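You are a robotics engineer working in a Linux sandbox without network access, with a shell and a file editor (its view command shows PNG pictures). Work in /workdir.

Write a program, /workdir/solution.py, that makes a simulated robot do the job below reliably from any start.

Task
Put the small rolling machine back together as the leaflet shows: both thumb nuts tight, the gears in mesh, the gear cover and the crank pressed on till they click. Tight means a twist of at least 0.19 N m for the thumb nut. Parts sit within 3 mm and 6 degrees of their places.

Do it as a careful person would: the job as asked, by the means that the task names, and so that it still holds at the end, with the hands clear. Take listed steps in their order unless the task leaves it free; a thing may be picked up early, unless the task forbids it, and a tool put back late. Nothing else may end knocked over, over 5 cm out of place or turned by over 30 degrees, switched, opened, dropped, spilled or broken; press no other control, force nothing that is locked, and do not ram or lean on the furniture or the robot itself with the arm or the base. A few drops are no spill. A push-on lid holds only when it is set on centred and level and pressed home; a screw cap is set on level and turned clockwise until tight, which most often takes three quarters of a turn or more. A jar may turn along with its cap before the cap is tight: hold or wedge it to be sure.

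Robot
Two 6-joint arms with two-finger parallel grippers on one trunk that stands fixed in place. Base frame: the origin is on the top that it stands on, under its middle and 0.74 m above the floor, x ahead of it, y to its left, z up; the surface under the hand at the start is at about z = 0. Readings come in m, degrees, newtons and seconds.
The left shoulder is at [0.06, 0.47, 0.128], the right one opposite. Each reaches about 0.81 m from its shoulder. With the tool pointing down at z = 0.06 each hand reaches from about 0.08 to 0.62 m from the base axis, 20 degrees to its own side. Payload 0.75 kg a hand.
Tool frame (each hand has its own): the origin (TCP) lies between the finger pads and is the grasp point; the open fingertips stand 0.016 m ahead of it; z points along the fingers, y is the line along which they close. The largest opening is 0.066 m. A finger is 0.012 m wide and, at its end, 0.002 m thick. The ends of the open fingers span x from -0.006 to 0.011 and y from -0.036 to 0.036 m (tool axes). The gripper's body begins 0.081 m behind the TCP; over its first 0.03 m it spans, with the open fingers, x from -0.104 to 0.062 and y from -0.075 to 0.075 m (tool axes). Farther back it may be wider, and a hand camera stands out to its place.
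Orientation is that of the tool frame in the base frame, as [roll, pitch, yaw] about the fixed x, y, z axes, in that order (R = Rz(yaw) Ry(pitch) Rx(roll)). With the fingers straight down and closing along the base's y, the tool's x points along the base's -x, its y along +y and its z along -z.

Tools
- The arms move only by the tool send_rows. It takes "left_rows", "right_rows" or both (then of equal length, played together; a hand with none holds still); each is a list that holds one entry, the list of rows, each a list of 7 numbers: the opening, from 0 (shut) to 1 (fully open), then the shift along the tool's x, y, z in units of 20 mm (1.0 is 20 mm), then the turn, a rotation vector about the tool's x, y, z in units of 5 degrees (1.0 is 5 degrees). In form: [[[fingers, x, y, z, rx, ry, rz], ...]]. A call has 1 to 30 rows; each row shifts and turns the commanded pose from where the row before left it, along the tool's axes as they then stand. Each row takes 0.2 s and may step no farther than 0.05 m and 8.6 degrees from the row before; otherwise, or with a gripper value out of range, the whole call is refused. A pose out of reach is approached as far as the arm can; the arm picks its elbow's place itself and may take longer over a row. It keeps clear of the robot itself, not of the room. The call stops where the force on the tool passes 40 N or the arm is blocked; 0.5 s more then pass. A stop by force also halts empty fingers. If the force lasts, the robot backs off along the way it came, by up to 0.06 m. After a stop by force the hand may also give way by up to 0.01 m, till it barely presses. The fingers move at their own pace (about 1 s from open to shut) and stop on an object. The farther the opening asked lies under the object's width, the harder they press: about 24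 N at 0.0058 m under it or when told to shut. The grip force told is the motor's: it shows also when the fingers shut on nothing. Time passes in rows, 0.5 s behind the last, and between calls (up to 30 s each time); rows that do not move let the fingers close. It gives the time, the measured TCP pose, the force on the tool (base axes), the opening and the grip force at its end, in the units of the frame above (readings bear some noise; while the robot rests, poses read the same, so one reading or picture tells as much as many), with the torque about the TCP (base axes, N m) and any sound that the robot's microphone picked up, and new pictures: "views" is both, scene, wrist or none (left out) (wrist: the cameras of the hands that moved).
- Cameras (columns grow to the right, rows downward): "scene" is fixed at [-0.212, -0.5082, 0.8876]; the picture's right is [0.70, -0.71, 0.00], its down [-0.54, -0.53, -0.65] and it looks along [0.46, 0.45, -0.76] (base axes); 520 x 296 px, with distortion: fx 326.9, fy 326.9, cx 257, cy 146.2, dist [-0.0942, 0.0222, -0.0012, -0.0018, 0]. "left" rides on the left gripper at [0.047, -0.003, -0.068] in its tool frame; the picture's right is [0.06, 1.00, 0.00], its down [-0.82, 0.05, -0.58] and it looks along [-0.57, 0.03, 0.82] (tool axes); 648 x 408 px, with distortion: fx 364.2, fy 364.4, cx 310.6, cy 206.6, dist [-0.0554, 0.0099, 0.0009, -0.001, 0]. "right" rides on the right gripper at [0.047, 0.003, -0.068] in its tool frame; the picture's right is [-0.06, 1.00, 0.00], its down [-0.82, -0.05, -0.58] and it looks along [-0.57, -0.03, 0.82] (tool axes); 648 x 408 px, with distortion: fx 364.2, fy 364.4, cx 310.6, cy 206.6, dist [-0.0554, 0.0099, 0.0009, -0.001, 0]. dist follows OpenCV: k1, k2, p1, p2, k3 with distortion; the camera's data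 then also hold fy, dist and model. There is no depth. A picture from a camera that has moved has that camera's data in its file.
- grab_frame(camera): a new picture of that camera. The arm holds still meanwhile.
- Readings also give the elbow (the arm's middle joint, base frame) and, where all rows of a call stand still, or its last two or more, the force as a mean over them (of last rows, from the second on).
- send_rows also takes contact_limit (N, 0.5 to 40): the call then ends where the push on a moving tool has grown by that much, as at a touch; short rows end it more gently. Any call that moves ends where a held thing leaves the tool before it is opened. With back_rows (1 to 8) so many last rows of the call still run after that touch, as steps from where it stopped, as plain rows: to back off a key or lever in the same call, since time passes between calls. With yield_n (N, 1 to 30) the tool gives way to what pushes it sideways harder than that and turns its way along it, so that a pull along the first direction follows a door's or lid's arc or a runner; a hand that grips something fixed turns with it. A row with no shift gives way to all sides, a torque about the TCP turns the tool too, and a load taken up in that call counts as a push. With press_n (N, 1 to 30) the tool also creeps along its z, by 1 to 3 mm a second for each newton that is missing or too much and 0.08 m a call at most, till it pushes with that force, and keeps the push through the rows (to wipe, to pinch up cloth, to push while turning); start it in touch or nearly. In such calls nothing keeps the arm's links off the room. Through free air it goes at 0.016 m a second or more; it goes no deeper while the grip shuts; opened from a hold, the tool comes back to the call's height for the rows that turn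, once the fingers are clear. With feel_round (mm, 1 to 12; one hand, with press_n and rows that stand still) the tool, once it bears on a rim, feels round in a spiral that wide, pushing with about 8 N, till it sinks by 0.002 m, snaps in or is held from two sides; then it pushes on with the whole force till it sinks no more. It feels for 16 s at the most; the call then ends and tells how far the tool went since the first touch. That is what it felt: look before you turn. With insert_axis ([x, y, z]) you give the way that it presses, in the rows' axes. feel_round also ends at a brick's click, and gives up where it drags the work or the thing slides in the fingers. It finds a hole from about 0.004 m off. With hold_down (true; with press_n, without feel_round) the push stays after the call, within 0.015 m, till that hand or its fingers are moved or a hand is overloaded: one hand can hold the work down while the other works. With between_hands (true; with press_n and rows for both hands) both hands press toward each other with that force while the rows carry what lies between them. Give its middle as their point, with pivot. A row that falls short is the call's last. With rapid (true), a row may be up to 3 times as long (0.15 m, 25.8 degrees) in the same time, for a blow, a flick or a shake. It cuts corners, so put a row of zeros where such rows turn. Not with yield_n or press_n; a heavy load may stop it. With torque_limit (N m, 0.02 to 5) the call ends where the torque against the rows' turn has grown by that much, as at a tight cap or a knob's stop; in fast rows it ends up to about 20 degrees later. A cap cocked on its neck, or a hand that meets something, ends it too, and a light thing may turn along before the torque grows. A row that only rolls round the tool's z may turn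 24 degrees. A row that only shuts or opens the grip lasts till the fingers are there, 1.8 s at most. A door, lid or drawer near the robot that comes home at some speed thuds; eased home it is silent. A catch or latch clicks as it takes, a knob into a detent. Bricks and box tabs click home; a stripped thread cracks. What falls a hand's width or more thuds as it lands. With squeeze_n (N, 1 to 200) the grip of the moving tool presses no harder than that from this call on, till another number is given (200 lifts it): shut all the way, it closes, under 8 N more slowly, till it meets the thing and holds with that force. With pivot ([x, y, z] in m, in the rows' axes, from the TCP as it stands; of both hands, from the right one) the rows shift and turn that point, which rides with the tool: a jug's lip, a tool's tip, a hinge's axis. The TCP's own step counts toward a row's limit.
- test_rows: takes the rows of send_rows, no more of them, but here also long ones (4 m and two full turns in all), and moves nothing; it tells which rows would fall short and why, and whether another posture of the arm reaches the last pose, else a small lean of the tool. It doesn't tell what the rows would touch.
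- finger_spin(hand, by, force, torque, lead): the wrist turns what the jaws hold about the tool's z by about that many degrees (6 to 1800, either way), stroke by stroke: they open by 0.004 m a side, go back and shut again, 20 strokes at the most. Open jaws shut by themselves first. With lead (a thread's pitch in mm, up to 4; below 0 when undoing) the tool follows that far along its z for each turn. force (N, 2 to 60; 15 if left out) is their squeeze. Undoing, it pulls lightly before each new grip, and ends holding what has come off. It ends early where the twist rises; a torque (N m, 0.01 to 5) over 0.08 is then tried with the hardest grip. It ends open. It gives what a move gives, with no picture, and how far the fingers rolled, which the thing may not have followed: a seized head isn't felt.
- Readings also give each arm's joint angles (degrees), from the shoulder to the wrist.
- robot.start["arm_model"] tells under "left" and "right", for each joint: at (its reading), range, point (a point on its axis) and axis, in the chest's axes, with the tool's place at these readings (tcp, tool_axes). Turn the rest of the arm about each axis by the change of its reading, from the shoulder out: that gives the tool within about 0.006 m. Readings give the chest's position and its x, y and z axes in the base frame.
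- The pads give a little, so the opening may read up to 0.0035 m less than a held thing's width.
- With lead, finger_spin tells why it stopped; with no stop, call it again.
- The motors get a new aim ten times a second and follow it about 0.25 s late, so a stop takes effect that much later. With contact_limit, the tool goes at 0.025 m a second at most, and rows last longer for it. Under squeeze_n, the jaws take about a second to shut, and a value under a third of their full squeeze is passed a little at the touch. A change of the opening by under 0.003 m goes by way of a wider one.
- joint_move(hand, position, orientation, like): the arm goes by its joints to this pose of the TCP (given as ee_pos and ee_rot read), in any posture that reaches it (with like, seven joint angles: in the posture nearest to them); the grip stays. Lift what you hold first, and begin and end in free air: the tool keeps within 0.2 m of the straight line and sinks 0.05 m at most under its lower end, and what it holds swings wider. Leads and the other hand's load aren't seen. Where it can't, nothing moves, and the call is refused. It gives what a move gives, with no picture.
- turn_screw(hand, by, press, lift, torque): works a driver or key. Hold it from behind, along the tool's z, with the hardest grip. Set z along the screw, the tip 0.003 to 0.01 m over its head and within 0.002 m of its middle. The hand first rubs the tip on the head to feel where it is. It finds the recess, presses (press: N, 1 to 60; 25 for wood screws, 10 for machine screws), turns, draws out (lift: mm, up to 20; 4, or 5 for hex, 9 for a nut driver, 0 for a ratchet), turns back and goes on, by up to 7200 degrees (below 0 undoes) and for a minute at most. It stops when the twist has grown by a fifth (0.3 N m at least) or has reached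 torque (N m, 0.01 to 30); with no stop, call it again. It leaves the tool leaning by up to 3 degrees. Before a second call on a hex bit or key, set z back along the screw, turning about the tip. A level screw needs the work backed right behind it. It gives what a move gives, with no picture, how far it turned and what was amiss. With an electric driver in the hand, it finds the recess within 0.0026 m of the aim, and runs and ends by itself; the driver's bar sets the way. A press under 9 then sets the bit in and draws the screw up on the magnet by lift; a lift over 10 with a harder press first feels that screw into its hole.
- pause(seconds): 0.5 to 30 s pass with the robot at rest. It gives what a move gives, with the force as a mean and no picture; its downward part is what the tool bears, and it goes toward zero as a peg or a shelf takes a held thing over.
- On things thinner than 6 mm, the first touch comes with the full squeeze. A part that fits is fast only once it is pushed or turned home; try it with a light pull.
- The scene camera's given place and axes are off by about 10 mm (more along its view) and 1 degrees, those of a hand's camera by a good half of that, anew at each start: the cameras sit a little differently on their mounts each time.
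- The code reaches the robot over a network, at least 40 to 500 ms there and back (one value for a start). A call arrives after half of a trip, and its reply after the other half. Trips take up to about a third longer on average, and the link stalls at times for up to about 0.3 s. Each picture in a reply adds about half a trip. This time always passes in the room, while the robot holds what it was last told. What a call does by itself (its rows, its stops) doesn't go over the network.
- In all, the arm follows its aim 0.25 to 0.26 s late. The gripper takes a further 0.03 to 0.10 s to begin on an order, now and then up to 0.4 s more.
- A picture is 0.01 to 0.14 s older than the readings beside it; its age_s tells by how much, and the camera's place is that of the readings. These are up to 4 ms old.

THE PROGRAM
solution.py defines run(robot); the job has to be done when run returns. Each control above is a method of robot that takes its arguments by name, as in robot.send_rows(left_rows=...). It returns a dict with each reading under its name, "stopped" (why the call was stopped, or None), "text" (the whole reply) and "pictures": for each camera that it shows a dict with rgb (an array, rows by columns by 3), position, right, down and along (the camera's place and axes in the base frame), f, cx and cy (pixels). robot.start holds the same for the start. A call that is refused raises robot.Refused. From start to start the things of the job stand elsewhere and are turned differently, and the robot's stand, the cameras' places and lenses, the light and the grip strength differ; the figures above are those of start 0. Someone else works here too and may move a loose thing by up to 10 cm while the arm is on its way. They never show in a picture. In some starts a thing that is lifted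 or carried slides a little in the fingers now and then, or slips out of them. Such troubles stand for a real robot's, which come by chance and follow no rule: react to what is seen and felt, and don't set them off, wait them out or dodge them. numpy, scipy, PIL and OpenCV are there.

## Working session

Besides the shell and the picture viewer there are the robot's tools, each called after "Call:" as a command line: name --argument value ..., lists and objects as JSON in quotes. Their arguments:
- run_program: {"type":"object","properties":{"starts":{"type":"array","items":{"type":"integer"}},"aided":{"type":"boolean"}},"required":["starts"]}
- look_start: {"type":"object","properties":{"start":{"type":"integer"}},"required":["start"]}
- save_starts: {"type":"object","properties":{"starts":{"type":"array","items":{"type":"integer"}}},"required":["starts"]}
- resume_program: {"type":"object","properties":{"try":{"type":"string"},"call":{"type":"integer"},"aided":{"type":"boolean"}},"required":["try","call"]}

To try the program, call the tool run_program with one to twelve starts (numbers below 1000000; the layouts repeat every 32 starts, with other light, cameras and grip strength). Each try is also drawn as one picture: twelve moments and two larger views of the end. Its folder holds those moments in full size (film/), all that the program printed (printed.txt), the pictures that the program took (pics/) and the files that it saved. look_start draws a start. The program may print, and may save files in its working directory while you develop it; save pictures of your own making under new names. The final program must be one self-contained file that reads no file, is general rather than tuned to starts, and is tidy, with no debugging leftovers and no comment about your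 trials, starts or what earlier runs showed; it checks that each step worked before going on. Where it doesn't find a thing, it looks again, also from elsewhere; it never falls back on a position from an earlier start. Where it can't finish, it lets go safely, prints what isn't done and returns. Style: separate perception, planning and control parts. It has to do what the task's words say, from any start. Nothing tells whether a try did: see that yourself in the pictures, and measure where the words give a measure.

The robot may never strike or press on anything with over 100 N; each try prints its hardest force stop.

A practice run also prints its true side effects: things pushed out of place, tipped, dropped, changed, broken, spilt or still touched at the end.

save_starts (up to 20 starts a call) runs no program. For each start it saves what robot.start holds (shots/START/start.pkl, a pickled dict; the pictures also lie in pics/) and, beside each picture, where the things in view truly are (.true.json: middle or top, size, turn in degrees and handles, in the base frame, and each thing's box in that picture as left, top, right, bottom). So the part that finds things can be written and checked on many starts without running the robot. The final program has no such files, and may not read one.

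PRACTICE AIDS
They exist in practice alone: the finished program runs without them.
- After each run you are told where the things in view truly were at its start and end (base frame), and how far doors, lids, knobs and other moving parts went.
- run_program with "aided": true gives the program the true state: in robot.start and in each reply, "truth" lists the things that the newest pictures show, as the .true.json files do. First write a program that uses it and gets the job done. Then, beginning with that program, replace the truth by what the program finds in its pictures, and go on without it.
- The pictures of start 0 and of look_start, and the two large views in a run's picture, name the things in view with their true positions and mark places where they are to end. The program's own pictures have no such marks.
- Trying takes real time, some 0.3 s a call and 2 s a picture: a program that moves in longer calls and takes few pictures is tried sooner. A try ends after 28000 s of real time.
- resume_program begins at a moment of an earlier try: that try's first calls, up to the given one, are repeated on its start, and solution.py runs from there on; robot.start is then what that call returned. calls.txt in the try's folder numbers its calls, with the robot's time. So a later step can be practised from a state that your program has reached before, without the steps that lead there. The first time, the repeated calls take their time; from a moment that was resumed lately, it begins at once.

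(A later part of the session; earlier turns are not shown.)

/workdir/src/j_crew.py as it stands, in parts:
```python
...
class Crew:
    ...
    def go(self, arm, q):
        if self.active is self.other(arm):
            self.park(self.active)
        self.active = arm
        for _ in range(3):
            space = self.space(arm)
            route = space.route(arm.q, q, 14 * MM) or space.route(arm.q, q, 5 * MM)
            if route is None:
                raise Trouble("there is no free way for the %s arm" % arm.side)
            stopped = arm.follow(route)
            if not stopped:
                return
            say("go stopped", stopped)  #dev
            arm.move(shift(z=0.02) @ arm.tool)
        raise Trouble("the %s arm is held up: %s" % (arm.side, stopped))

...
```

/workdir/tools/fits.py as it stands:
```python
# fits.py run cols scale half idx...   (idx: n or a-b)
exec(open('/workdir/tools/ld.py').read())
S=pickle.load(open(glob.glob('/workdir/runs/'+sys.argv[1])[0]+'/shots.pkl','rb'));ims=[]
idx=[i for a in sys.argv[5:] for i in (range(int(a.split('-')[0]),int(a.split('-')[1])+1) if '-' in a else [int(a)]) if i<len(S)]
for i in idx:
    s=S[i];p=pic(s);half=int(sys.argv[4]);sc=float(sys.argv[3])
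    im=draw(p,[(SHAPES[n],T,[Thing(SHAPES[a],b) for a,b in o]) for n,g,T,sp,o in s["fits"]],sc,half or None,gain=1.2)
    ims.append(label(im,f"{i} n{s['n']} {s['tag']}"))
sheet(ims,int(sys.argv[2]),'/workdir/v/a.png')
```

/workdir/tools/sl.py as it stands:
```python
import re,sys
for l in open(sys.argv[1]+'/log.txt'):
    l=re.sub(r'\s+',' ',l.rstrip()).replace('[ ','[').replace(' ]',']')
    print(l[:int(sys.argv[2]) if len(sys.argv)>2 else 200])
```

```bash
cd /workdir; python tools/sm.py 036; python tools/sl.py runs/036_start3 170 | awk '/step 3 /,/step 4 /' | head -60; python tools/fits.py 036_start3 3 1 0 45 46 47 48 49 50
```

```text
036_start17 |0 L |1 L |2 L |3 L chk(0.98,-1.8) |4 L |5 L |6 Lt12 p140:10 |7 Lt12 |8 Lt12 |9 L chk(0.91,-2.5) s8 |10 L chk(0.80,-2.7) s8 |11 MISSING@621 FOUND@627 Lt12 |12 Lt36 |13 R L |14 L chk(0.74,2.3) => done 766 clock 1363 wall 1047 cpu 41
036_start3 |0 L |1 Lt12 |2 Lt12 |3 Lt24 p26:17 chk(0.79,7.5) Lt12 p26:5 chk(0.93,-4.6) |4 L |5 Lt24 p156:22 |6 Lt24 => failed at 6 Trouble('the machine is not where it was') @ inspect:2028 < run:2015 < set_in:2205 < do:2188 < assemble:2177 < run:2172 < run:2327 550 clock 814 wall 523 cpu 28
146 STATE step 3 blue wiper clock 248 wall 154 cpu 19
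146 plans blue wiper ['1.3', 'inf']
149 loc 44 sees blue wiper 0.91 106 [-0.6 -2.7 0.2 -1.2 -0.1 0.7]
152 loc 45 sees blue wiper 0.9 81 [-0. 0.8 -1.4 0.7 -0.1 -1.3]
155 pick left blue wiper tilt -24 [-0.63 0.85 0.63 -0.04 -0.01 -0.07] open 0.0189 32.8 [0.9 0.4 4.3]
157 loc 46 see_load blue wiper 1.0 69 [0.1 1.5 -0.8 0.8 -0.2 0.5]
157 inspection [-0.04 29.97 25.] doubt 0.22 n 123 cost 1.61
159 loc 47 see_load blue wiper 0.88 67 [-7.9 0.1 0. 0. 3.9 0.3]
159 loc 47 see_machine machine3 0.89 127 [-0. -0.3 -0.4 0. 0.2 -0.]
164 hover [0.25 0.52 29.03 0.16 -0.09 -0.4] [-0.7 -0.7 -0.3]
165 PECK 26 0 [0.65 0.62 23.88 0.01 -0.18 -0.04] [0.9 0.2 6.3]
166 on [0.7 1.45 23.64 0.27 -0.29 0.1] [0.9 -0.7 13.9]
168 hover [0.42 -0.02 28.73 -0.01 -0.06 -0.09] [0.2 -1.2 -0.3]
169 PECK 26 1 [-0.08 1.08 24.21 0.28 0.11 -0.01] [1.4 -0.2 4.8]
170 on [-0.11 1.63 24.1 0.54 -0.02 -0.07] [1.4 1.4 10.8]
173 hover [0.58 0.2 28.84 0.01 -0.01 1.] [0. 0.8 -1.8]
174 PECK 26 2 [-0.7 1.76 24.37 0.29 0.04 0.69] [-0.2 0. 1.]
175 on [-0.66 1.93 24.06 0.38 0.04 0.73] [1.3 -1. 10.7]
181 hover [-0.51 0.03 29.29 0.06 0.09 -1.14] [0.6 -0.1 -0.1]
182 PECK 26 3 [0.24 0.37 24.08 0.36 0.15 -1.06] [1.5 0.4 4.]
183 on [0.28 0.51 23.98 0.36 0.15 -1.06] [1.6 0.6 9.7]
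187 loc 48 see_load blue wiper 0.89 67 [0. -0. -0.2 0. -0. 0.]
187 loc 48 see_machine machine3 0.87 123 [-0.1 0.1 0.1 0. 0.1 0.]
192 hover [0.33 0.28 29.56 0.07 0.08 -0.23] [-0.8 -1. -0.2]
193 PECK 26 4 [0.32 -0.32 23.56 -0. 0.05 -0.43] [0. -0.5 2.9]
194 on [0.48 0.05 23.33 0.09 -0.05 -0.19] [1.2 1.1 8.5]
196 hover [-0.58 0.15 30.06 -0.02 0.09 0.03] [-0.8 1.9 -1.]
197 PECK 26 5 [-1.26 1.07 23.49 0.19 0.25 -0.05] [0.3 -0.9 5.]
198 on [-1.16 1.34 23.28 0.45 0.12 -0.11] [0.8 0.5 10.3]
204 hover [0.98 -0.89 29.59 0.05 -0.13 -0.22] [-0.8 0.1 -0.6]
205 PECK 26 6 [-0.46 -0.21 23.53 0. 0.06 -0.04] [0.1 -0.7 3.7]
206 on [-0.59 0.1 23.22 0.1 0.15 -0.1] [2.1 -0.1 13.2]
211 hover [-0.51 0.83 29.37 0.17 0.02 1.01] [0.5 -1.2 -0.9]
212 PECK 26 7 [0.62 0.49 23.38 0.02 -0.01 0.46] [0.6 0.2 7.5]
213 on [0.72 0.75 23.37 0.18 -0.22 0.66] [1. 0.8 8.]
217 loc 49 see_load blue wiper 0.87 70 [0. 0. -0.4 -0. -0. -0.1]
217 loc 49 see_machine machine3 0.82 137 [0.1 0. -0. 0. 0.1 0.]
217 loc 49 see_machine machine3 0.82 137 [0.1 0. -0. 0. 0.1 0.]
222 hover [-1.26 -0.41 29.18 -0.04 0.06 -0.96] [-0.1 0. -0.5]
223 PECK 26 8 [-1.58 -0.05 23.5 0.26 0.21 -1.09] [0.4 0. 4.5]
224 on [-1.57 0.17 23.4 0.26 0.21 -1.09] [1.4 0.9 9.4]
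225 hover [0.86 -0.26 28.5 -0.02 -0.18 0.22] [-0.4 1.3 -2.1]
226 PECK 26 9 [-0.19 0.24 23.52 0.19 0.17 -0.14] [0.3 0.2 3.1]
227 on [-0.14 0.37 23.22 0.19 0.17 -0.15] [1.6 1. 9.7]
229 hover [-0.56 0.87 29.49 0.06 0. -0.12] [-0.3 1. -1.]
230 PECK 26 10 [-2.08 1.07 23.81 0.02 0.31 0.26] [0.8 1. 0.7]
231 on [-2. 1.36 23.31 0.11 0.29 0.11] [1.9 0.4 10.7]
237 hover [-0.12 -0.01 28.79 0.15 -0.01 -0.08] [-0.6 0.4 -0.7]
238 PECK 26 11 [0.4 -1.06 23.19 -0.01 -0.13 -0.23] [1.6 0. 7.4]
239 on [0.62 -0.84 23.1 -0.01 -0.23 -0.23] [0.3 0.4 9.2]
243 loc 50 see_load blue wiper 0.9 68 [0. -0. 0.1 -0. -0. -0.1]
243 loc 50 see_machine machine3 0.91 126 [-0.4 -0.1 -0. 0. 0.1 0.]
247 hover [0.53 0.07 29.18 -0.01 0.03 1.03] [0.5 -0.7 -0.7]
248 PECK 26 12 [0.92 0.45 23.35 0.09 -0.21 0.93] [0.2 0.3 2.9]
249 on [0.95 0.86 23.03 0.18 -0.21 1.07] [2. 0.7 14.8]
251 hover [-0.42 0.51 28.77 0.02 -0.18 -1.1] [0. -1.5 -0.9]
252 PECK 26 13 [-1.13 0.55 23.49 0.31 -0.04 -1.22] [-0.1 -0.4 3.7]
253 on [-0.92 1.04 23.26 0.32 -0.12 -0.82] [1.6 0.8 10.6]
257 hover [1.11 -1.46 29.28 -0.04 -0.13 0.05] [-0.2 -1.6 -0.9]
258 PECK 26 14 [0.58 -0.45 23.39 0.17 0.04 0.07] [0.4 0.6 5.1]
```

View /workdir/v/a.png

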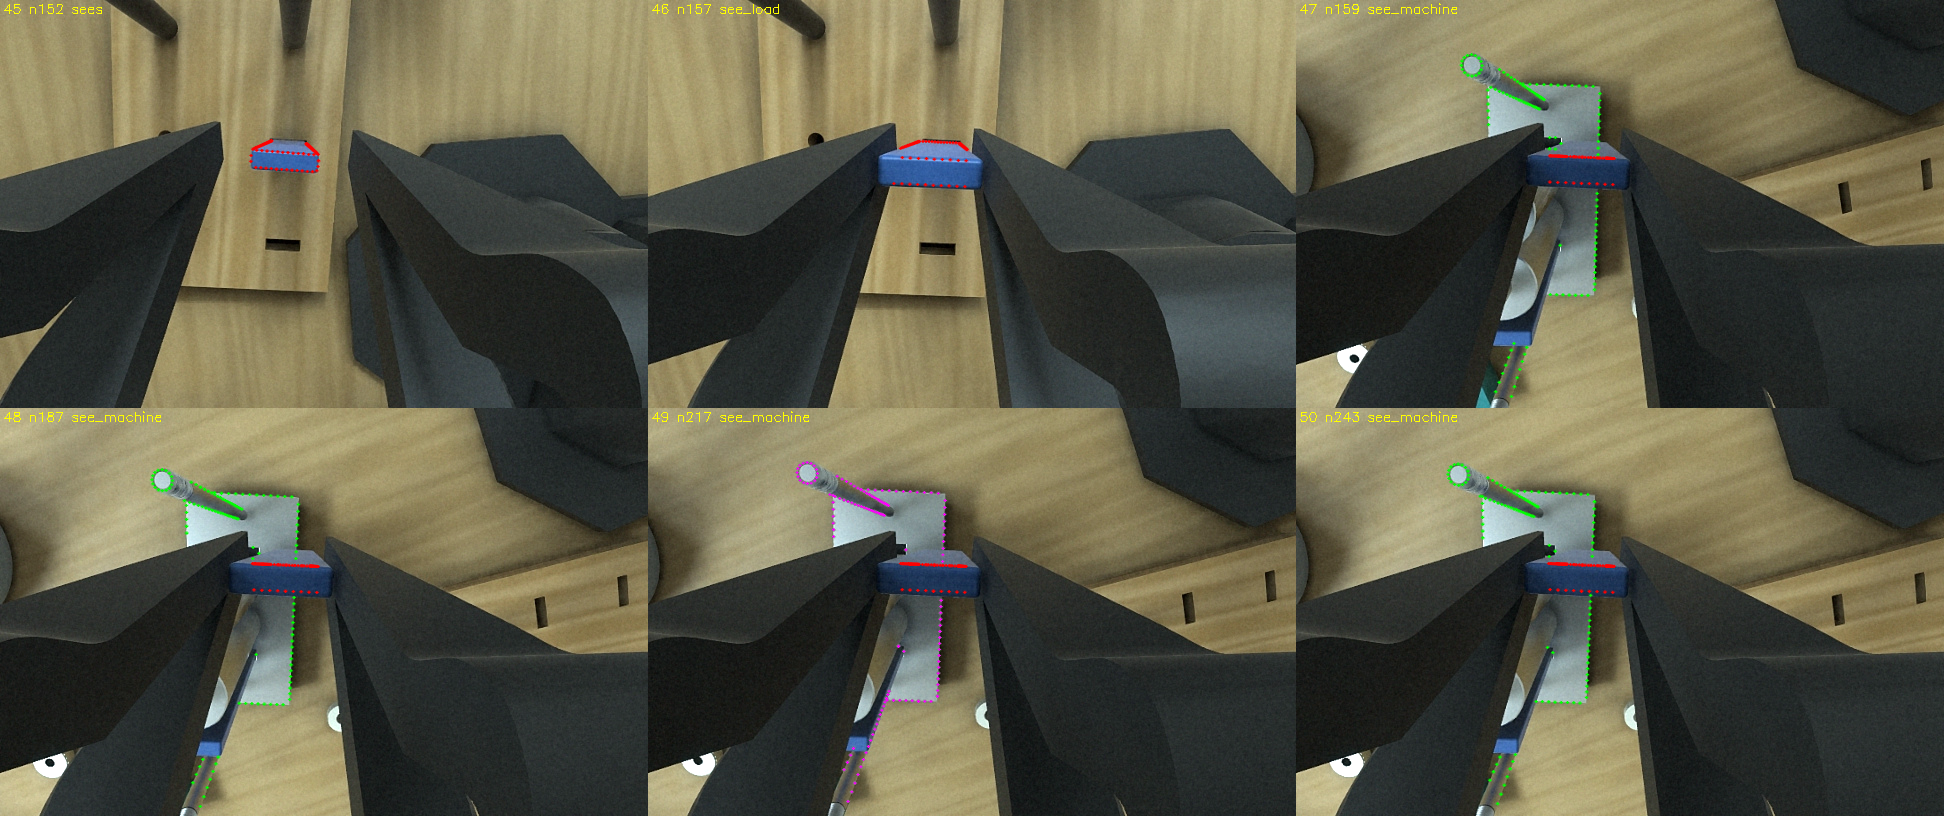

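```bash
cd /workdir; python tools/sl.py runs/036_start3 170 | awk '/step 6 /,/END/' | head -30; python tools/sl.py runs/036_start17 150 | awk '/step 6 /,/step 7 /' | grep -v hover | head -50
```

```text
522 STATE step 6 side plate clock 766 wall 496 cpu 27
522 plans side plate ['3.6', 'inf', '4.1']
526 loc 74 sees side plate 1.0 174 [-0.3 0.1 0.9 -0.1 0.1 -0.7]
529 loc 75 sees side plate 0.89 141 [-0.4 -0.2 0.3 0.1 0.2 -0.2]
539 pick left side plate tilt -24 [-2.95 -0.7 -2.61 -0.12 -0.19 0.46] open 0.0531 32.6 [2.5 -2. 1.2]
541 loc 76 see_load side plate 0.86 136 [-0.5 0.1 0. 0.1 -0. 0.4]
541 inspection [56.57 56.57 -0.] doubt 0.79 n 32 cost 6.43
543 loc 77 see_load side plate 0.86 136 [0.6 -0.1 0.3 0.1 -0.2 0.]
543 loc 77 see_machine machine6 0.5 32 [-2.3 -0.1 2. 0. -0.1 -0.1]
543 RESULT failed at 6 Trouble('the machine is not where it was') @ inspect:2028 < run:2015 < set_in:2205 < do:2188 < assemble:2177 < run:2172 < run:2327
543 STATE failed clock 798 wall 514 cpu 28
545 loc 78 see_load side plate 0.85 135 [-0.2 0. -0.4 0.2 0.2 -0.]
550 END clock 814 wall 523 cpu 28
255 STATE step 6 side plate clock 420 wall 260 cpu 21
255 plans side plate ['1.3', '5.2']
258 loc 60 sees side plate 1.0 173 [0.4 -0.7 0.4 -0. -0.1 -0.]
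261 loc 61 sees side plate 0.82 141 [-0.2 -0.3 -0.3 -0.1 0. -0.]
264 pick left side plate tilt -12 [1.4 0.07 0.18 -0.16 0.16 0.38] open 0.0533 28.5 [0.1 0.4 4.8]
266 loc 62 see_load side plate 0.82 136 [0.4 -0.1 -0.1 0.1 0.3 0.3]
266 inspection [-56.57 -56.57 0.] doubt 0.65 n 32 cost 5.56
268 loc 63 see_load side plate 0.77 136 [0. -0. 0.1 0.1 -0. -0.1]
268 loc 63 see_machine machine6 0.62 32 [0.4 0.4 0.2 -0. -0. 0.6]
274 PECK 183 0 [1.09 0.78 177.59 0.02 -0.02 -0.04] [1.1 -0.8 -0.3]
275 on [0.72 0.67 176.88 0.11 -0.13 -0.06] [0.2 0.6 -0.3]
279 PECK 167 0 [1. 0.46 164.5 -0.07 0.09 0.24] [0.1 -0.2 0.7]
280 on [0.97 0.88 161.2 -0.07 0.08 -0.06] [0.2 0.8 -0.1]
283 PECK 156 0 [0.63 0.15 154. -0.07 0.08 0.12] [1.6 -0.7 0.9]
284 on [0.44 0.24 151.99 -0.08 -0.02 0.02] [1. -0.6 0.5]
288 PECK 140 0 [1.03 -0.05 140.31 -0.36 0.1 -0.06] [0. 0.6 8.4]
290 loc 64 see_load side plate 0.85 93 [0.1 -0. 0. 0.1 -0.1 -0.]
290 loc 64 see_machine machine6 0.0 0 [0. 0. 0. 0. 0. 0.]
292 PECK 140 1 [0.63 0.03 138.35 -0.17 0.31 0.2] [1.3 0.1 4.5]
293 on [-0.04 -0.14 137.37 -0.35 0.71 -0.17] [1.3 0.1 3.8]
295 loc 65 see_load side plate 0.82 93 [0.1 0. 0. -0. -1.7 -0.]
295 loc 65 see_machine machine6 0.0 0 [0. 0. 0. 0. 0. 0.]
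299 PECK 140 2 [1.05 0.17 140.11 -0.31 0.24 0.31] [0.4 0.9 7.6]
301 loc 66 see_load side plate 0.82 91 [-0. 0. -0. -0. -0.2 -0.]
301 loc 66 see_machine machine6 0.0 0 [0. 0. 0. 0. 0. 0.]
305 PECK 140 3 [0.56 0.31 137.35 -0.12 0.29 -0.16] [0.7 1.8 1.9]
306 on [0.07 -0.24 137.36 -0.21 0.39 -0.14] [-0.4 1.6 2.1]
308 loc 67 see_load side plate 0.8 90 [0.1 -0. 0. 0.2 -1.5 0.]
308 loc 67 see_machine machine6 0.0 0 [0. 0. 0. 0. 0. 0.]
311 PECK 140 4 [0.69 0.51 139.72 0.03 0.15 -0.04] [0.1 0.6 3.9]
313 loc 68 see_load side plate 0.81 91 [0. 0. -0.1 -0. -1. 0.]
313 loc 68 see_machine machine6 0.0 0 [0. 0. 0. 0. 0. 0.]
315 PECK 140 5 [0.56 0.2 139. -0.12 0.27 0.05] [0.8 1.1 3.8]
317 loc 69 see_load side plate 0.84 86 [0. -0. -0. 0. -1.3 -0.]
317 loc 69 see_machine machine6 0.0 0 [0. 0. 0. 0. 0. 0.]
321 PECK 140 6 [0.9 0.73 139.82 -0.23 0.41 -0.23] [0.2 0.3 3.6]
323 loc 70 see_load side plate 0.81 89 [0.1 0. 0. -0.1 -0.8 0.]
323 loc 70 see_machine machine6 0.0 0 [0. 0. 0. 0. 0. 0.]
327 PECK 140 7 [0.76 0.53 139.48 -0.29 0.55 0.27] [0.9 -0.4 4.1]
329 loc 71 see_load side plate 0.82 89 [0. -0. -0. 0. -1.4 -0.1]
329 loc 71 see_machine machine6 0.0 0 [0. 0. 0. 0. 0. 0.]
333 PECK 140 8 [0.29 0.45 138.07 -0.07 -0.03 -0.05] [1.1 0.7 7.5]
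334 on [-0.02 0.1 137.39 -0.25 0.17 -0.19] [0.4 2. 3.8]
336 loc 72 see_load side plate 0.8 90 [0. -0. 0. 0.1 -1.4 -0.]
336 loc 72 see_machine machine6 0.0 0 [0. 0. 0. 0. 0. 0.]
340 PECK 140 9 [1.01 0.58 138.18 -0.15 0.32 -0.28] [1.6 -1.1 1.5]
341 on [1.4 0.49 136.1 -0.24 0.43 -0.06] [1.5 -1.4 3.6]
342 seat 3 [1.31 0.39 136.09 -0.14 0.43 0.11] [-0.8 1.1 -2.]
348 loc 73 see_machine machine6 0.7 53 [-0.5 -0.3 -0.8 -0.1 0.2 -0.3]
348 loc 73 see_machine machine6 0.7 53 [-0.8 -0.1 0.1 0.2 0.3 -0.6]
```

```bash
cd /workdir; python tools/fits.py 036_start3 2 1.4 0 73 77; cp v/a.png v/b.png; python tools/fits.py 036_start17 2 1.4 0 63 65; python -c "
import cv2,numpy as np
cv2.imwrite('v/a.png',np.vstack([cv2.imread('v/b.png'),cv2.imread('v/a.png')]))"
```

```text
(no output)
```

View /workdir/v/a.png

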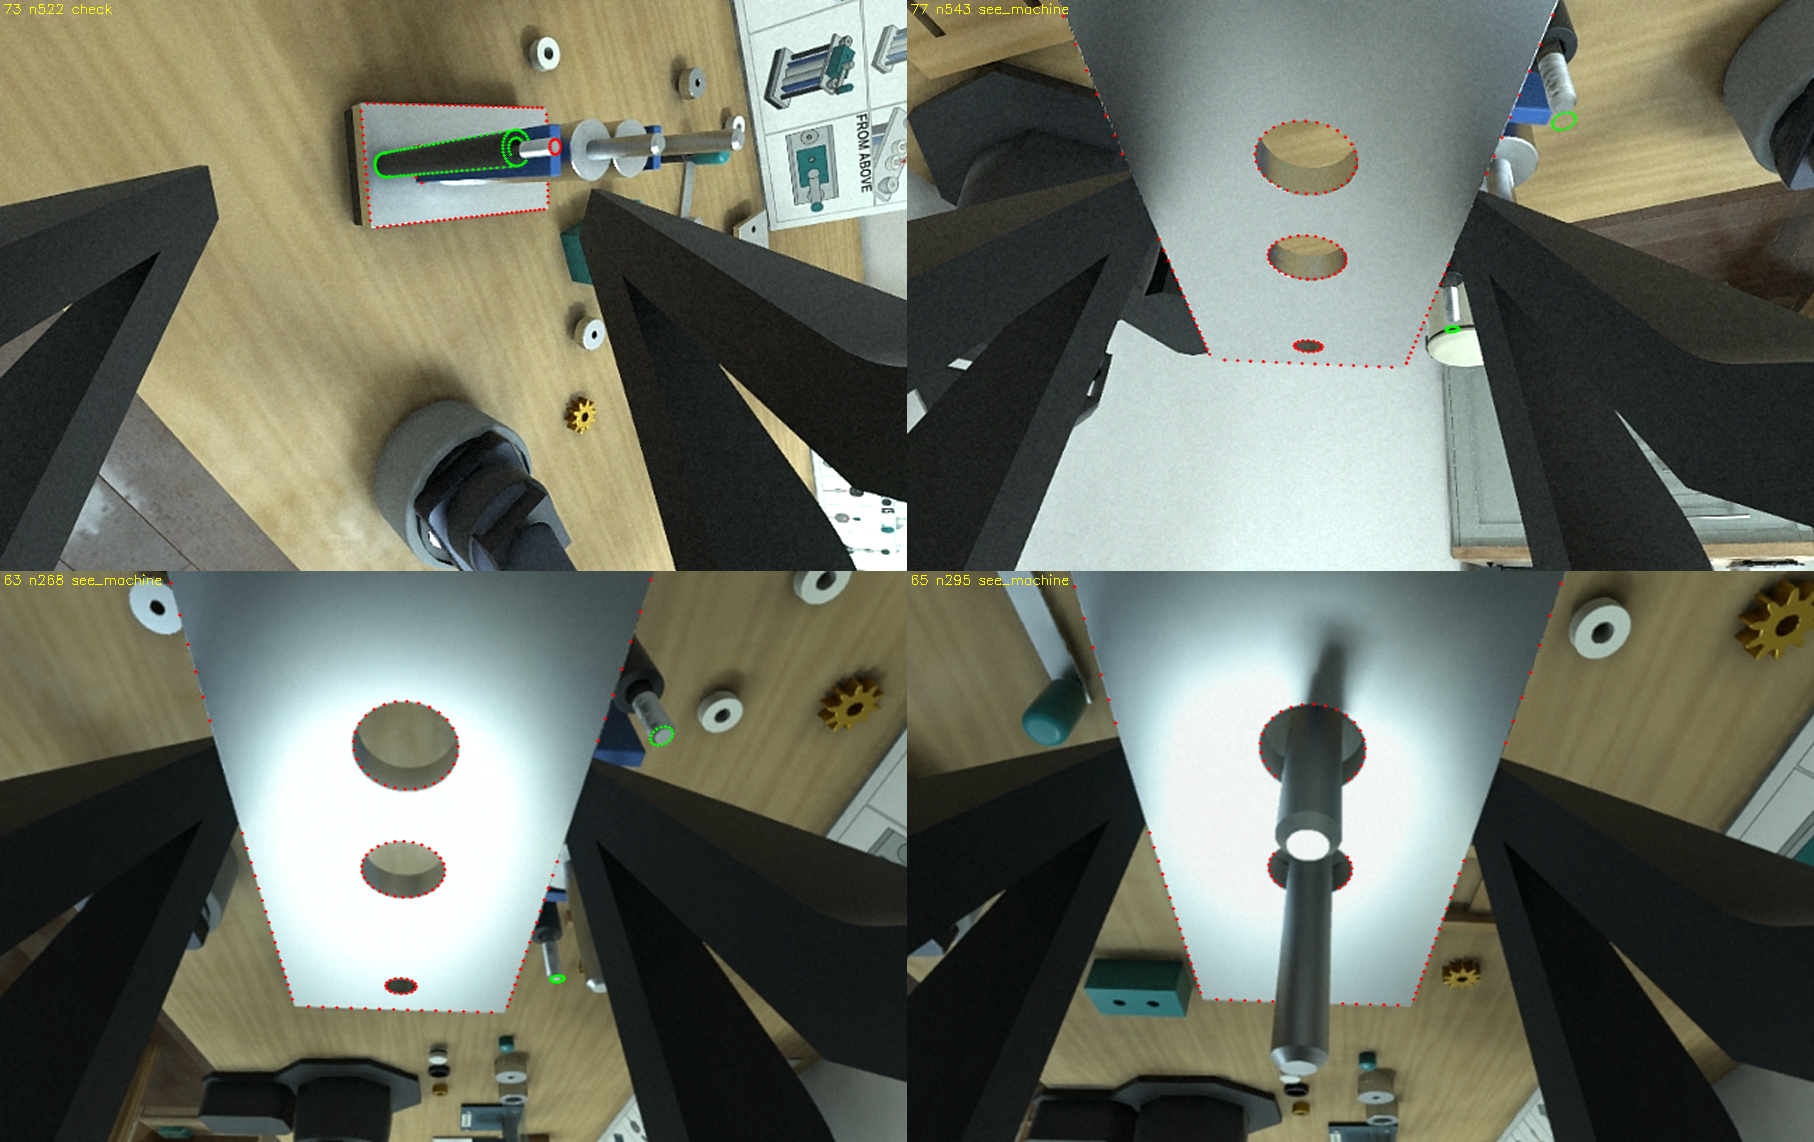

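```bash
cd /workdir; python tools/sl.py runs/036_start3 130 | awk '/step 5 /,/step 6 /' | grep -v hover | head -48; python tools/sl.py runs/036_start17 400 | awk '/step 9 /,/step 11 /' | grep -v 'hover\|loc.*see thumb' | sed 's/the torque against the rows. turn//; s/stopped: //' | cut -c1-210 | head -44
```

```text
374 STATE step 5 spacer tube clock 553 wall 347 cpu 24
374 plans spacer tube ['1.4', 'inf']
377 loc 64 sees spacer tube 0.97 104 [-0. -2.5 -1.1 -0.7 -0.2 0.]
381 loc 65 sees spacer tube 0.96 74 [-0.3 -0.9 -0.2 0.1 0.3 0.]
384 pick left spacer tube tilt -24 [0.33 0.68 -0.08 0.01 0.01 -0.02] open 0.0115 33.0 [0.9 -0.4 5.6]
386 loc 66 see_load spacer tube 0.93 71 [-0.6 1.2 1. 0.7 0.4 0.]
386 inspection [-120. 0. 0.] doubt 0.79 n 129 cost 4.95
388 loc 67 see_load spacer tube 0.87 75 [1.4 -3. -0.7 -0.9 -0.6 -0.]
388 loc 67 see_machine machine5 0.95 132 [0.1 -0.2 -0.4 -0.1 -0.1 -0.3]
394 PECK 156 0 [-0.74 -0.99 155.82 -0.12 0.65 0.16] [-0.3 -1.3 4.3]
397 PECK 156 1 [-0.45 -0.28 155.69 0.08 0.28 -0.18] [-0.1 -0.5 7.4]
399 PECK 156 2 [-1.07 -0.07 155.6 -0.03 0.63 1.] [-1.9 -0.6 8.1]
403 PECK 156 3 [-0.74 -0.62 155.8 -0.04 0.4 -1.05] [-2.9 0.2 7.1]
407 loc 68 see_load spacer tube 0.88 75 [0.2 -0.2 -0.2 0.1 -0. -0.]
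407 loc 68 see_machine machine5 0.96 128 [-0.2 -0.2 -0.1 -0.1 -0.1 0.]
413 PECK 156 4 [-0.1 0.1 155.33 -0.06 0.21 0.01] [-1.9 -1.5 7.1]
418 PECK 156 5 [-0.95 0.02 154.99 0.02 0.32 0.06] [-1.2 -1.8 6.8]
423 PECK 156 6 [1.29 -0.09 155.27 -0.09 -0.09 0.02] [-0.8 -0.4 7.6]
427 PECK 156 7 [-1.09 -0.93 155.3 -0.28 0.22 1.2] [-0.1 -0.5 4.9]
431 loc 69 see_load spacer tube 0.85 75 [-0. 0.1 0.1 -0. 0. 0.]
431 loc 69 see_machine machine5 0.95 129 [0.1 -0.3 -0.4 -0.1 -0.1 -0.]
437 PECK 156 8 [-0.77 -0.97 155.54 -0.16 0.33 -1.05] [-1.2 0.3 9.5]
444 PECK 156 9 [0.68 0.21 155.4 0. 0.44 0.05] [-0.7 -1.5 5.]
448 PECK 156 10 [-0.82 -0.32 155.59 0.03 0.34 0.09] [-0.8 -1.3 8.2]
452 PECK 156 11 [0.53 -0.42 155.6 0. 0.45 0.25] [-1.5 -0.8 6.5]
456 loc 70 see_load spacer tube 0.83 75 [-0.1 0.7 0.1 0.3 -0. -0.]
456 loc 70 see_machine machine5 0.96 129 [-0.2 -0.5 -0.6 -0.2 -0.1 -0.]
461 PECK 156 12 [-0.96 0.27 155.8 -0.18 0.4 1.47] [-1.2 0.8 12.6]
463 PECK 156 13 [-0.1 -1.14 155.87 -0.08 0.16 -0.88] [-0.7 -0.4 9.2]
466 PECK 156 14 [0.81 0.09 155.85 -0.01 0.25 0.02] [-1.6 0.7 8.2]
468 PECK 156 15 [-1.27 -0.38 155.87 -0.15 0.4 -0.16] [-0.7 -1.8 5.]
472 loc 71 see_load spacer tube 0.85 75 [0.3 -0.4 -0.1 -0.1 -0.2 -0.]
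472 loc 71 see_machine machine5 0.95 129 [0.3 -0.1 -0.3 -0.1 -0.1 -0.]
477 PECK 156 16 [1.07 -1. 155.42 0.04 0.47 -0.31] [0.1 -1.6 5.7]
483 PECK 156 17 [0.13 1.22 155.48 -0.01 0.19 1.13] [-0.8 -0.1 8.]
486 PECK 156 18 [-1.12 -0.74 155.64 -0.05 0.42 -0.81] [-1.1 -0.4 6.5]
489 PECK 156 19 [0.11 -0.93 155.59 -0.17 0.45 0.08] [-0.9 -0.8 5.6]
493 loc 72 see_load spacer tube 0.87 75 [-0.3 0.4 -0.1 0.3 0.2 -0.]
493 loc 72 see_machine machine5 0.95 129 [0.2 0.3 -0.6 -0.1 -0.1 0.]
499 PECK 156 20 [-0.47 0.28 155.76 -0.2 0.27 -0.04] [-1.5 0.7 9.1]
503 PECK 156 21 [0.36 -2.43 153.23 -0.33 -0.05 0.35] [-0.3 -0.7 0.2]
504 on [0.37 -2.6 148.81 -0.23 -0.05 0.11] [1.1 -1.1 1.2]
508 PECK 140 0 [0.67 -1.8 136.64 -0.29 0.08 0.32] [0.9 -0.6 1.8]
509 on [0.77 -1.99 133.85 -0.26 -0.03 0.13] [0.9 0.6 1.1]
516 seat 3 [0.44 -2.87 25.55 -0.39 -0.02 0.64] [1.8 2.6 12.3]
522 loc 73 see_machine machine5 0.94 104 [0. -0.2 0.2 -0. -0.2 0.1]
522 loc 73 check spacer tube 0.75 109 [0.5 0.3 1.2 -0.2 0.4 0.]
522 CHECK spacer tube 0.75 [0.54 0.3 1.18 -0.17 0.38 0.] turn 105.2
411 STATE step 9 thumb nut clock 634 wall 439 cpu 27
411 plans thumb nut ['0.3', '4.1']
411 plans thumb nut ['0.8', '3.1']
414 loc 84 sees thumb nut 0.91 109 [0.3 -0.7 -2.2 0.3 0.1 0.]
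417 loc 85 sees thumb nut 0.82 107 [-0.3 0.1 0.2 0. 0.1 -0.]
421 pick left thumb nut tilt 0 [0.14 -0.77 -0.3 0.2 0.13 -0.21] open 0.0233 29.0 [0.5 0.3 0.8]
423 loc 86 see_load thumb nut 0.79 76 [0.1 0.4 1.4 0.7 0.1 0.]
423 inspection [-35.36 -35.36 -0.] doubt 0.13 n 270 cost 1.14
425 loc 87 see_load thumb nut 0.93 74 [-0.1 0.1 0.7 -0.4 -0.2 0.]
425 loc 87 see_machine machine9 0.65 257 [0.6 0.7 -0.1 0.1 -0.2 -0.1]
425 loc 87 see_machine machine9 0.66 257 [0.7 0.7 -0.2 0. -0.3 -0.2]
432 PECK 156 0 [-0.61 -0.26 152.15 -0.1 0. -0.08] [-0.2 0.1 1.3]
433 on [-0.38 -0.51 149.95 -0.2 0.01 -0.09] [0.7 -1.2 0.7]
434 seat 3 [-0.06 -0.85 147.85 -0.2 -0.09 -0.19] [0.5 -0.9 6.3]
440 loc 88 see_machine machine9 0.88 152 [-0.2 -0.6 0. -0.1 0.3 0.1]
440 loc 88 check thumb nut 0.91 110 [0.4 -0.5 -2.5 0.6 -0.3 0.]
440 CHECK thumb nut 0.91 [0.45 -0.52 -2.47 0.59 -0.27 0.] turn 119.8
440 stroke plans ['1.3', '6.2'] (22, np.float64(0.0))
443 nut at [248.14 88.93 146.55]
445 nut at [248.33 88.88 147.3]
448 stroke 315 None [0.03 -0.1 0.04] [-1.4 1.3 -5.6] 0.0237
452 nut at [248.21 88.48 146.73]
456 stroke 315 None [0.12 -0.07 0.02] [-0.5 -0.4 2.1] 0.0241
460 nut at [248.19 88.21 145.95]
464 stroke 315 None [0.09 -0.04 0.06] [-1.4 2.3 -5.] 0.0229
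468 nut at [246.91 88.09 144.87]
473 stroke 315 None [0.08 -0.02 0.03] [0. -2.8 -1.6] 0.0229
477 nut at [246.85 88.18 144.15]
484 stroke 315 None [0.08 0.03 0.06] [-1. 1.3 0.6] 0.0237
488 nut at [246.64 87.92 143.49]
492 stroke 315 None [0.12 -0.06 0.05] [-0.2 -0.9 2.3] 0.0241
496 nut at [246.67 87.78 142.18]
502 # send_rows stopped in row 13 (left hand): the torque grew by the amount asked; the commanded pose is now the measured one
502 stroke 313 stopped in row 13 (left hand): the torque grew by the amount asked; the commanded pose is now the measured one [-0.12 0.02 -0.2] [-1. 0.4 0.3] 0.0229
506 nut at [246.7 87.94 141.48]
511 # send_rows stopped in row 3 (left hand): the torque grew by the amount asked; the commanded pose is now the measured one
511 stroke 5 stopped in row 3 (left hand): the torque grew by the amount asked; the commanded pose is now the measured one [-0.03 -0.1 -0.2] [-0.8 1.1 -1.8] 0.0237
514 STATE step 10 thumb nut clock 875 wall 670 cpu 30
514 plans thumb nut ['0.6', 'inf']
517 loc 98 sees thumb nut 0.9 109 [0.6 0.9 -2.3 0.3 0.1 0.]
520 loc 99 sees thumb nut 0.87 106 [-0.3 0.4 0.2 0. 0.1 -0.]
528 pick left thumb nut tilt 0 [-0.27 0.52 0.21 -0.08 -0.04 0.09] open 0.0229 29.2 [1.1 -2.3 0.9]
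530 loc 100 see_load thumb nut 0.85 73 [-0.1 0.4 1.2 1. 0.5 -0.]
530 inspection [21.21 -21.21 0.] doubt 0.13 n 252 cost 0.89
```

```bash
cd /workdir; ls runs | tr '\n' ' '; grep -il "slow\|tight" runs/02*/log.txt | head; python tools/sl.py runs/036_start17 400 | grep 'stroke' | sed 's/stopped in row.*measured one/STOP/' | tail -14 | cut -c1-150;  python tools/fits.py 036_start3 3 2.5 125 65 66 67
```

```text
002_start1 004_start0 005_start17 005_start4 005_start7 006_start0 006_start9 007_start0 008_start0 009_start0 010_start0 011_start0 012_start0 013_start0 014_start0 014_start4 015_start17 016_start17 017_start17 018_start17 019_start17 020_start17 021_start17 022_start17 023_start17 024_start17 025_start17 026_start17 027_start17 028_start17 029_start17 030_start17 031_start0 031_start11 031_start12 031_start19 031_start22 031_start24 031_start26 031_start3 031_start31 031_start9 032_start19 032_start3 033_start17 033_start3 034_start17 034_start3 035_start17 036_start17 036_start3 473 stroke 315 None [0.08 -0.02 0.03] [0. -2.8 -1.6] 0.0229
484 stroke 315 None [0.08 0.03 0.06] [-1. 1.3 0.6] 0.0237
492 stroke 315 None [0.12 -0.06 0.05] [-0.2 -0.9 2.3] 0.0241
502 stroke 313 STOP [-0.12 0.02 -0.2] [-1. 0.4 0.3] 0.0229
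511 stroke 5 STOP [-0.03 -0.1 -0.2] [-0.8 1.1 -1.8] 0.0237
545 stroke plans ['1.0', 'inf'] (22, np.float64(0.0))
554 stroke 315 None [0.18 -0.01 0.05] [-0.1 0. 0.2] 0.0229
563 stroke 315 None [0.17 -0.16 0.08] [0.3 0.5 -1.2] 0.0233
572 stroke 315 None [0.11 -0.12 0.06] [1.6 -0.2 -2.1] 0.0237
579 stroke 316 None [0.15 -0.13 0.03] [-0.8 1.2 0.2] 0.0237
589 stroke 315 None [0.12 -0.15 0.06] [0.2 -1.3 0.5] 0.0229
598 stroke 315 None [-0.02 -0.17 0.06] [2. -0.9 0.1] 0.0229
607 stroke 298 STOP [0.01 0.01 -0.14] [0.2 0.7 0.4] 0.0237
615 stroke 6 STOP [-0.03 0.03 -0.1] [0.2 0.9 0.1] 0.0229
```

View /workdir/v/a.png

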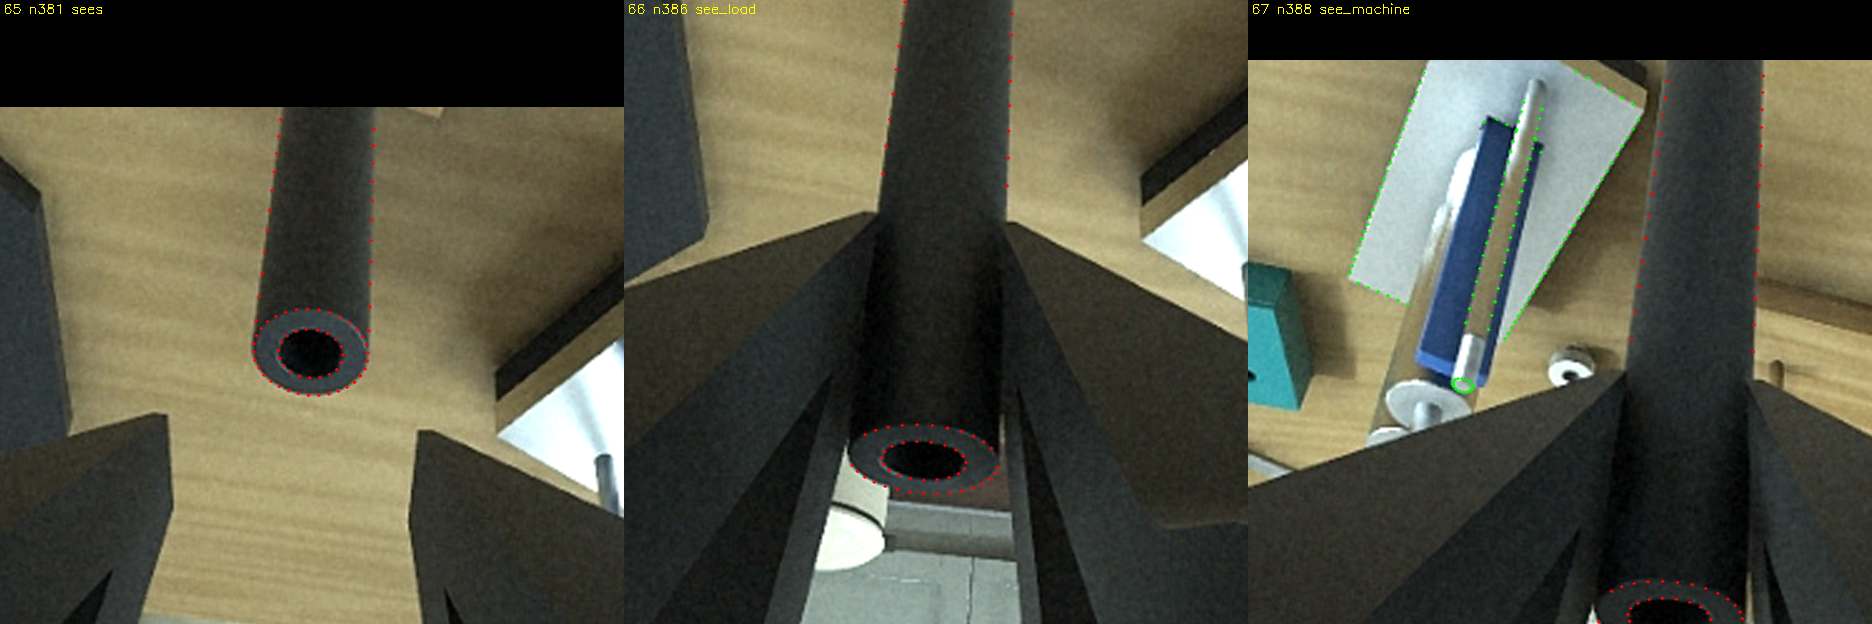

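```bash
cd /workdir; python tools/sl.py runs/036_start17 120 | awk '/step 9 /,/END/' | grep 'see_machine\|STATE\|nut at\|CHECK' | cut -c1-100; grep -n "torque\|Nm\|tq" runs/02[3-5]_start17/log.txt | head -5; cat x/e5.py | head -30
```

```text
411 STATE step 9 thumb nut clock 634 wall 439 cpu 27
425 loc 87 see_machine machine9 0.65 257 [0.6 0.7 -0.1 0.1 -0.2 -0.1]
425 loc 87 see_machine machine9 0.66 257 [0.7 0.7 -0.2 0. -0.3 -0.2]
440 loc 88 see_machine machine9 0.88 152 [-0.2 -0.6 0. -0.1 0.3 0.1]
440 CHECK thumb nut 0.91 [0.45 -0.52 -2.47 0.59 -0.27 0.] turn 119.8
443 nut at [248.14 88.93 146.55]
445 nut at [248.33 88.88 147.3]
452 nut at [248.21 88.48 146.73]
460 nut at [248.19 88.21 145.95]
468 nut at [246.91 88.09 144.87]
477 nut at [246.85 88.18 144.15]
488 nut at [246.64 87.92 143.49]
496 nut at [246.67 87.78 142.18]
506 nut at [246.7 87.94 141.48]
514 STATE step 10 thumb nut clock 875 wall 670 cpu 30
532 loc 101 see_machine machine10 0.71 233 [-0.3 -1. 0.8 0.2 0.2 -1.]
532 loc 101 see_machine machine10 0.72 233 [-0.3 -1.1 0.8 0.2 0.1 -1.2]
545 loc 102 see_machine machine10 0.88 484 [0.2 0.2 0.4 0.1 -0.1 0.2]
545 CHECK thumb nut 0.80 [0.02 -1.38 -2.73 0.63 0.74 0.] turn 120.0
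548 nut at [256.62 195.98 146.48]
550 nut at [256.43 195.92 146.95]
558 nut at [256.18 196.65 146.15]
567 nut at [255.95 197.17 144.9]
576 nut at [256.19 196.97 144.69]
583 nut at [256. 197.32 143.25]
593 nut at [255.92 197.51 142.1]
602 nut at [255.71 197.96 141.37]
611 nut at [256.07 199.64 141.13]
618 STATE step 11 brass gear clock 1120 wall 879 cpu 32
642 loc 119 see_machine machine11 0.51 224 [-4.2 2.3 0.3 -0.2 0. 0.2]
642 loc 119 see_machine machine11 0.71 226 [-4.3 2.6 0.5 -0.5 0.1 4.8]
655 loc 120 see_machine machine11 0.76 353 [-0.3 -0.9 0.6 -0.2 0.1 -0.]
655 loc 120 see_machine machine11 0.79 352 [-0.8 -1.5 0.8 -0.4 0.2 0.]
655 CHECK brass gear 0.96 [1.1 -0.48 -0.57 0.2 1.36 -1.68] turn 34.4
655 STATE step 12 brass gear clock 1179 wall 920 cpu 36
670 loc 124 see_machine machine12 0.81 184 [-0.5 0.3 0.1 0.1 0. 0.1]
670 loc 124 see_machine machine12 0.83 184 [-0.7 0.1 0.2 -0. 0.1 0.2]
686 loc 125 see_machine machine12 0.87 377 [0.7 -1. 0.2 -0.3 0.2 -0.1]
686 CHECK brass gear 0.96 [0.51 -0.97 -1.13 1.21 -0.3 2.03] turn 93.8
686 STATE step 13 gear cover clock 1229 wall 958 cpu 37
722 loc 133 see_machine machine13 0.8 176 [1.2 0.5 -0.5 -0.2 -0.2 -0.1]
722 loc 133 see_machine machine13 0.81 176 [1.6 0.6 -0.7 -0.2 -0.3 -0.1]
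736 loc 134 see_machine machine13 0.9 212 [-1.6 -1.8 0.4 -0.4 0.2 0.1]
736 CHECK gear cover 0.93 [0.09 0.33 -0.9 0.51 0.24 -0.16] turn -0.1
736 STATE step 14 crank clock 1319 wall 1014 cpu 39
750 loc 138 see_machine machine14 0.76 85 [0.4 1.4 -0.2 0.3 0. 0.2]
750 loc 138 see_machine machine14 0.78 85 [0.4 1.8 -0.2 0.5 0. 0.2]
765 loc 139 see_machine machine14 0.72 109 [-0.4 -0.6 -0.1 -0. -0. -0.2]
765 loc 139 see_machine machine14 0.73 108 [-0.3 -0.6 -0.1 -0.1 -0.1 -0.2]
765 CHECK crank 0.74 [-0.06 -0.2 2.34 -0.3 1.32 0.35] turn 0.1
runs/023_start17/log.txt:12: spin {'by': 1080, 'lead': 1, 'torque': 0.25} dt 64.0 [   2.21   -4.52  136.02    2.35   -0.82 -147.9 ] [-1.5  1.  -1.4] [-0.05, -0.05, 0.02] 0.037 [  63.65   12.79   85.9     2.3    81.08 -151.39] wall 141.67491245269775
runs/024_start17/log.txt:49:   # 354 send_rows stopped in row 5 (left hand): the torque grew by the amount asked; the commanded pose is now the measured one
runs/024_start17/log.txt:50:  roll 290 dt 1.7 dq [  0.11   0.25  -0.37   0.16   0.65 -73.22] lead [0. 0. 0. 0. 0. 0.] p [ 56.14  -4.96 167.48] [-0.7  0.7  0.8] [0.0, 0.01, -0.21] 0.0229 stopped in row 5 (left hand): the torque grew by the amount asked; the commanded pose is now the measured one
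def insert(s,a,st,rel,tries=6):
    pt=a.load.pose[:3,3]
    a.move(s.at(a,st,rel,st.start+8));say(' hover',s.foot(a,rel))
    if st.start>st.mouth:
        a.settle(s.at(a,st,rel,st.start+6),point=pt,up=2*MM)
        a.move(s.at(a,st,rel,st.mouth+6),pace=.003,contact_limit=8);say(' through',s.foot(a,rel),a.force,a.reply['stopped']);s.snap(a,'through')
    for k in range(tries):
        T=s.at(a,st,rel,st.mouth+3.5);a.move(T);n0=s.r.n;a.settle(T,.7*MM,1.5*MM,point=pt);say(' settled',s.r.n-n0,s.foot(a,rel),a.force)
        a.move(s.at(a,st,rel,st.mouth-6),pace=.003,free=False);f=s.foot(a,rel);say(' peck',k,f,a.force)
        if f[2]<st.mouth-3: break
    else: raise Trouble('not in')
    if st.seat+6<st.mouth-6: a.move(s.at(a,st,rel,st.seat+4),pace=.008,free=False,contact_limit=15);say(' near',s.foot(a,rel),a.force)
    for k in range(6):
        a.move(s.at(a,st,rel,st.seat-4),pace=.003,free=False);f=s.foot(a,rel);say(' seat',f,a.force)
        if f[2]<st.seat+2.5: break
        T=s.at(a,st,rel,f[2]+2.5);a.move(T);a.settle(T,.6*MM,1.5*MM,point=pt,tries=3);say('  again',s.foot(a,rel))
def wiggle(s,a,st,rel,z,r1=2.0,n=17):
    a.follow([a.joints_for(s.at(a,st,rel,z,r*np.cos(k),r*np.sin(k))) for k,r in zip(np.arange(n+1)*np.pi/4,np.r_[np.linspace(1,r1,n),0])],free=False);say('   wig',s.foot(a,rel),a.force)
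def roll(s,a,ang,step=22*DEG,**k):
    n=int(abs(ang)/step)+1;t=a.reply['clock'];q0=a.q
    a.read(s.r.send_rows(**{a.side+'_rows':[[[a.grip,0,0,0,0,0,ang/n/(5*DEG)]]*n]},**k))
    a.aim=a.q if a.reply['stopped'] else a.aim-np.eye(6)[5]*ang*a.chain.sign
    say('  roll',round(ang/DEG),'dt %.1f'%(a.reply['clock']-t),'dq',(a.q-q0)/DEG,'lead',(a.aim-a.q)/DEG,'p',apply(inv(s.H.pose),a.tool[:3,3])/MM,a.force,a.reply[a.side+'_wrist_torque'],a.opening,a.reply['stopped'])
```

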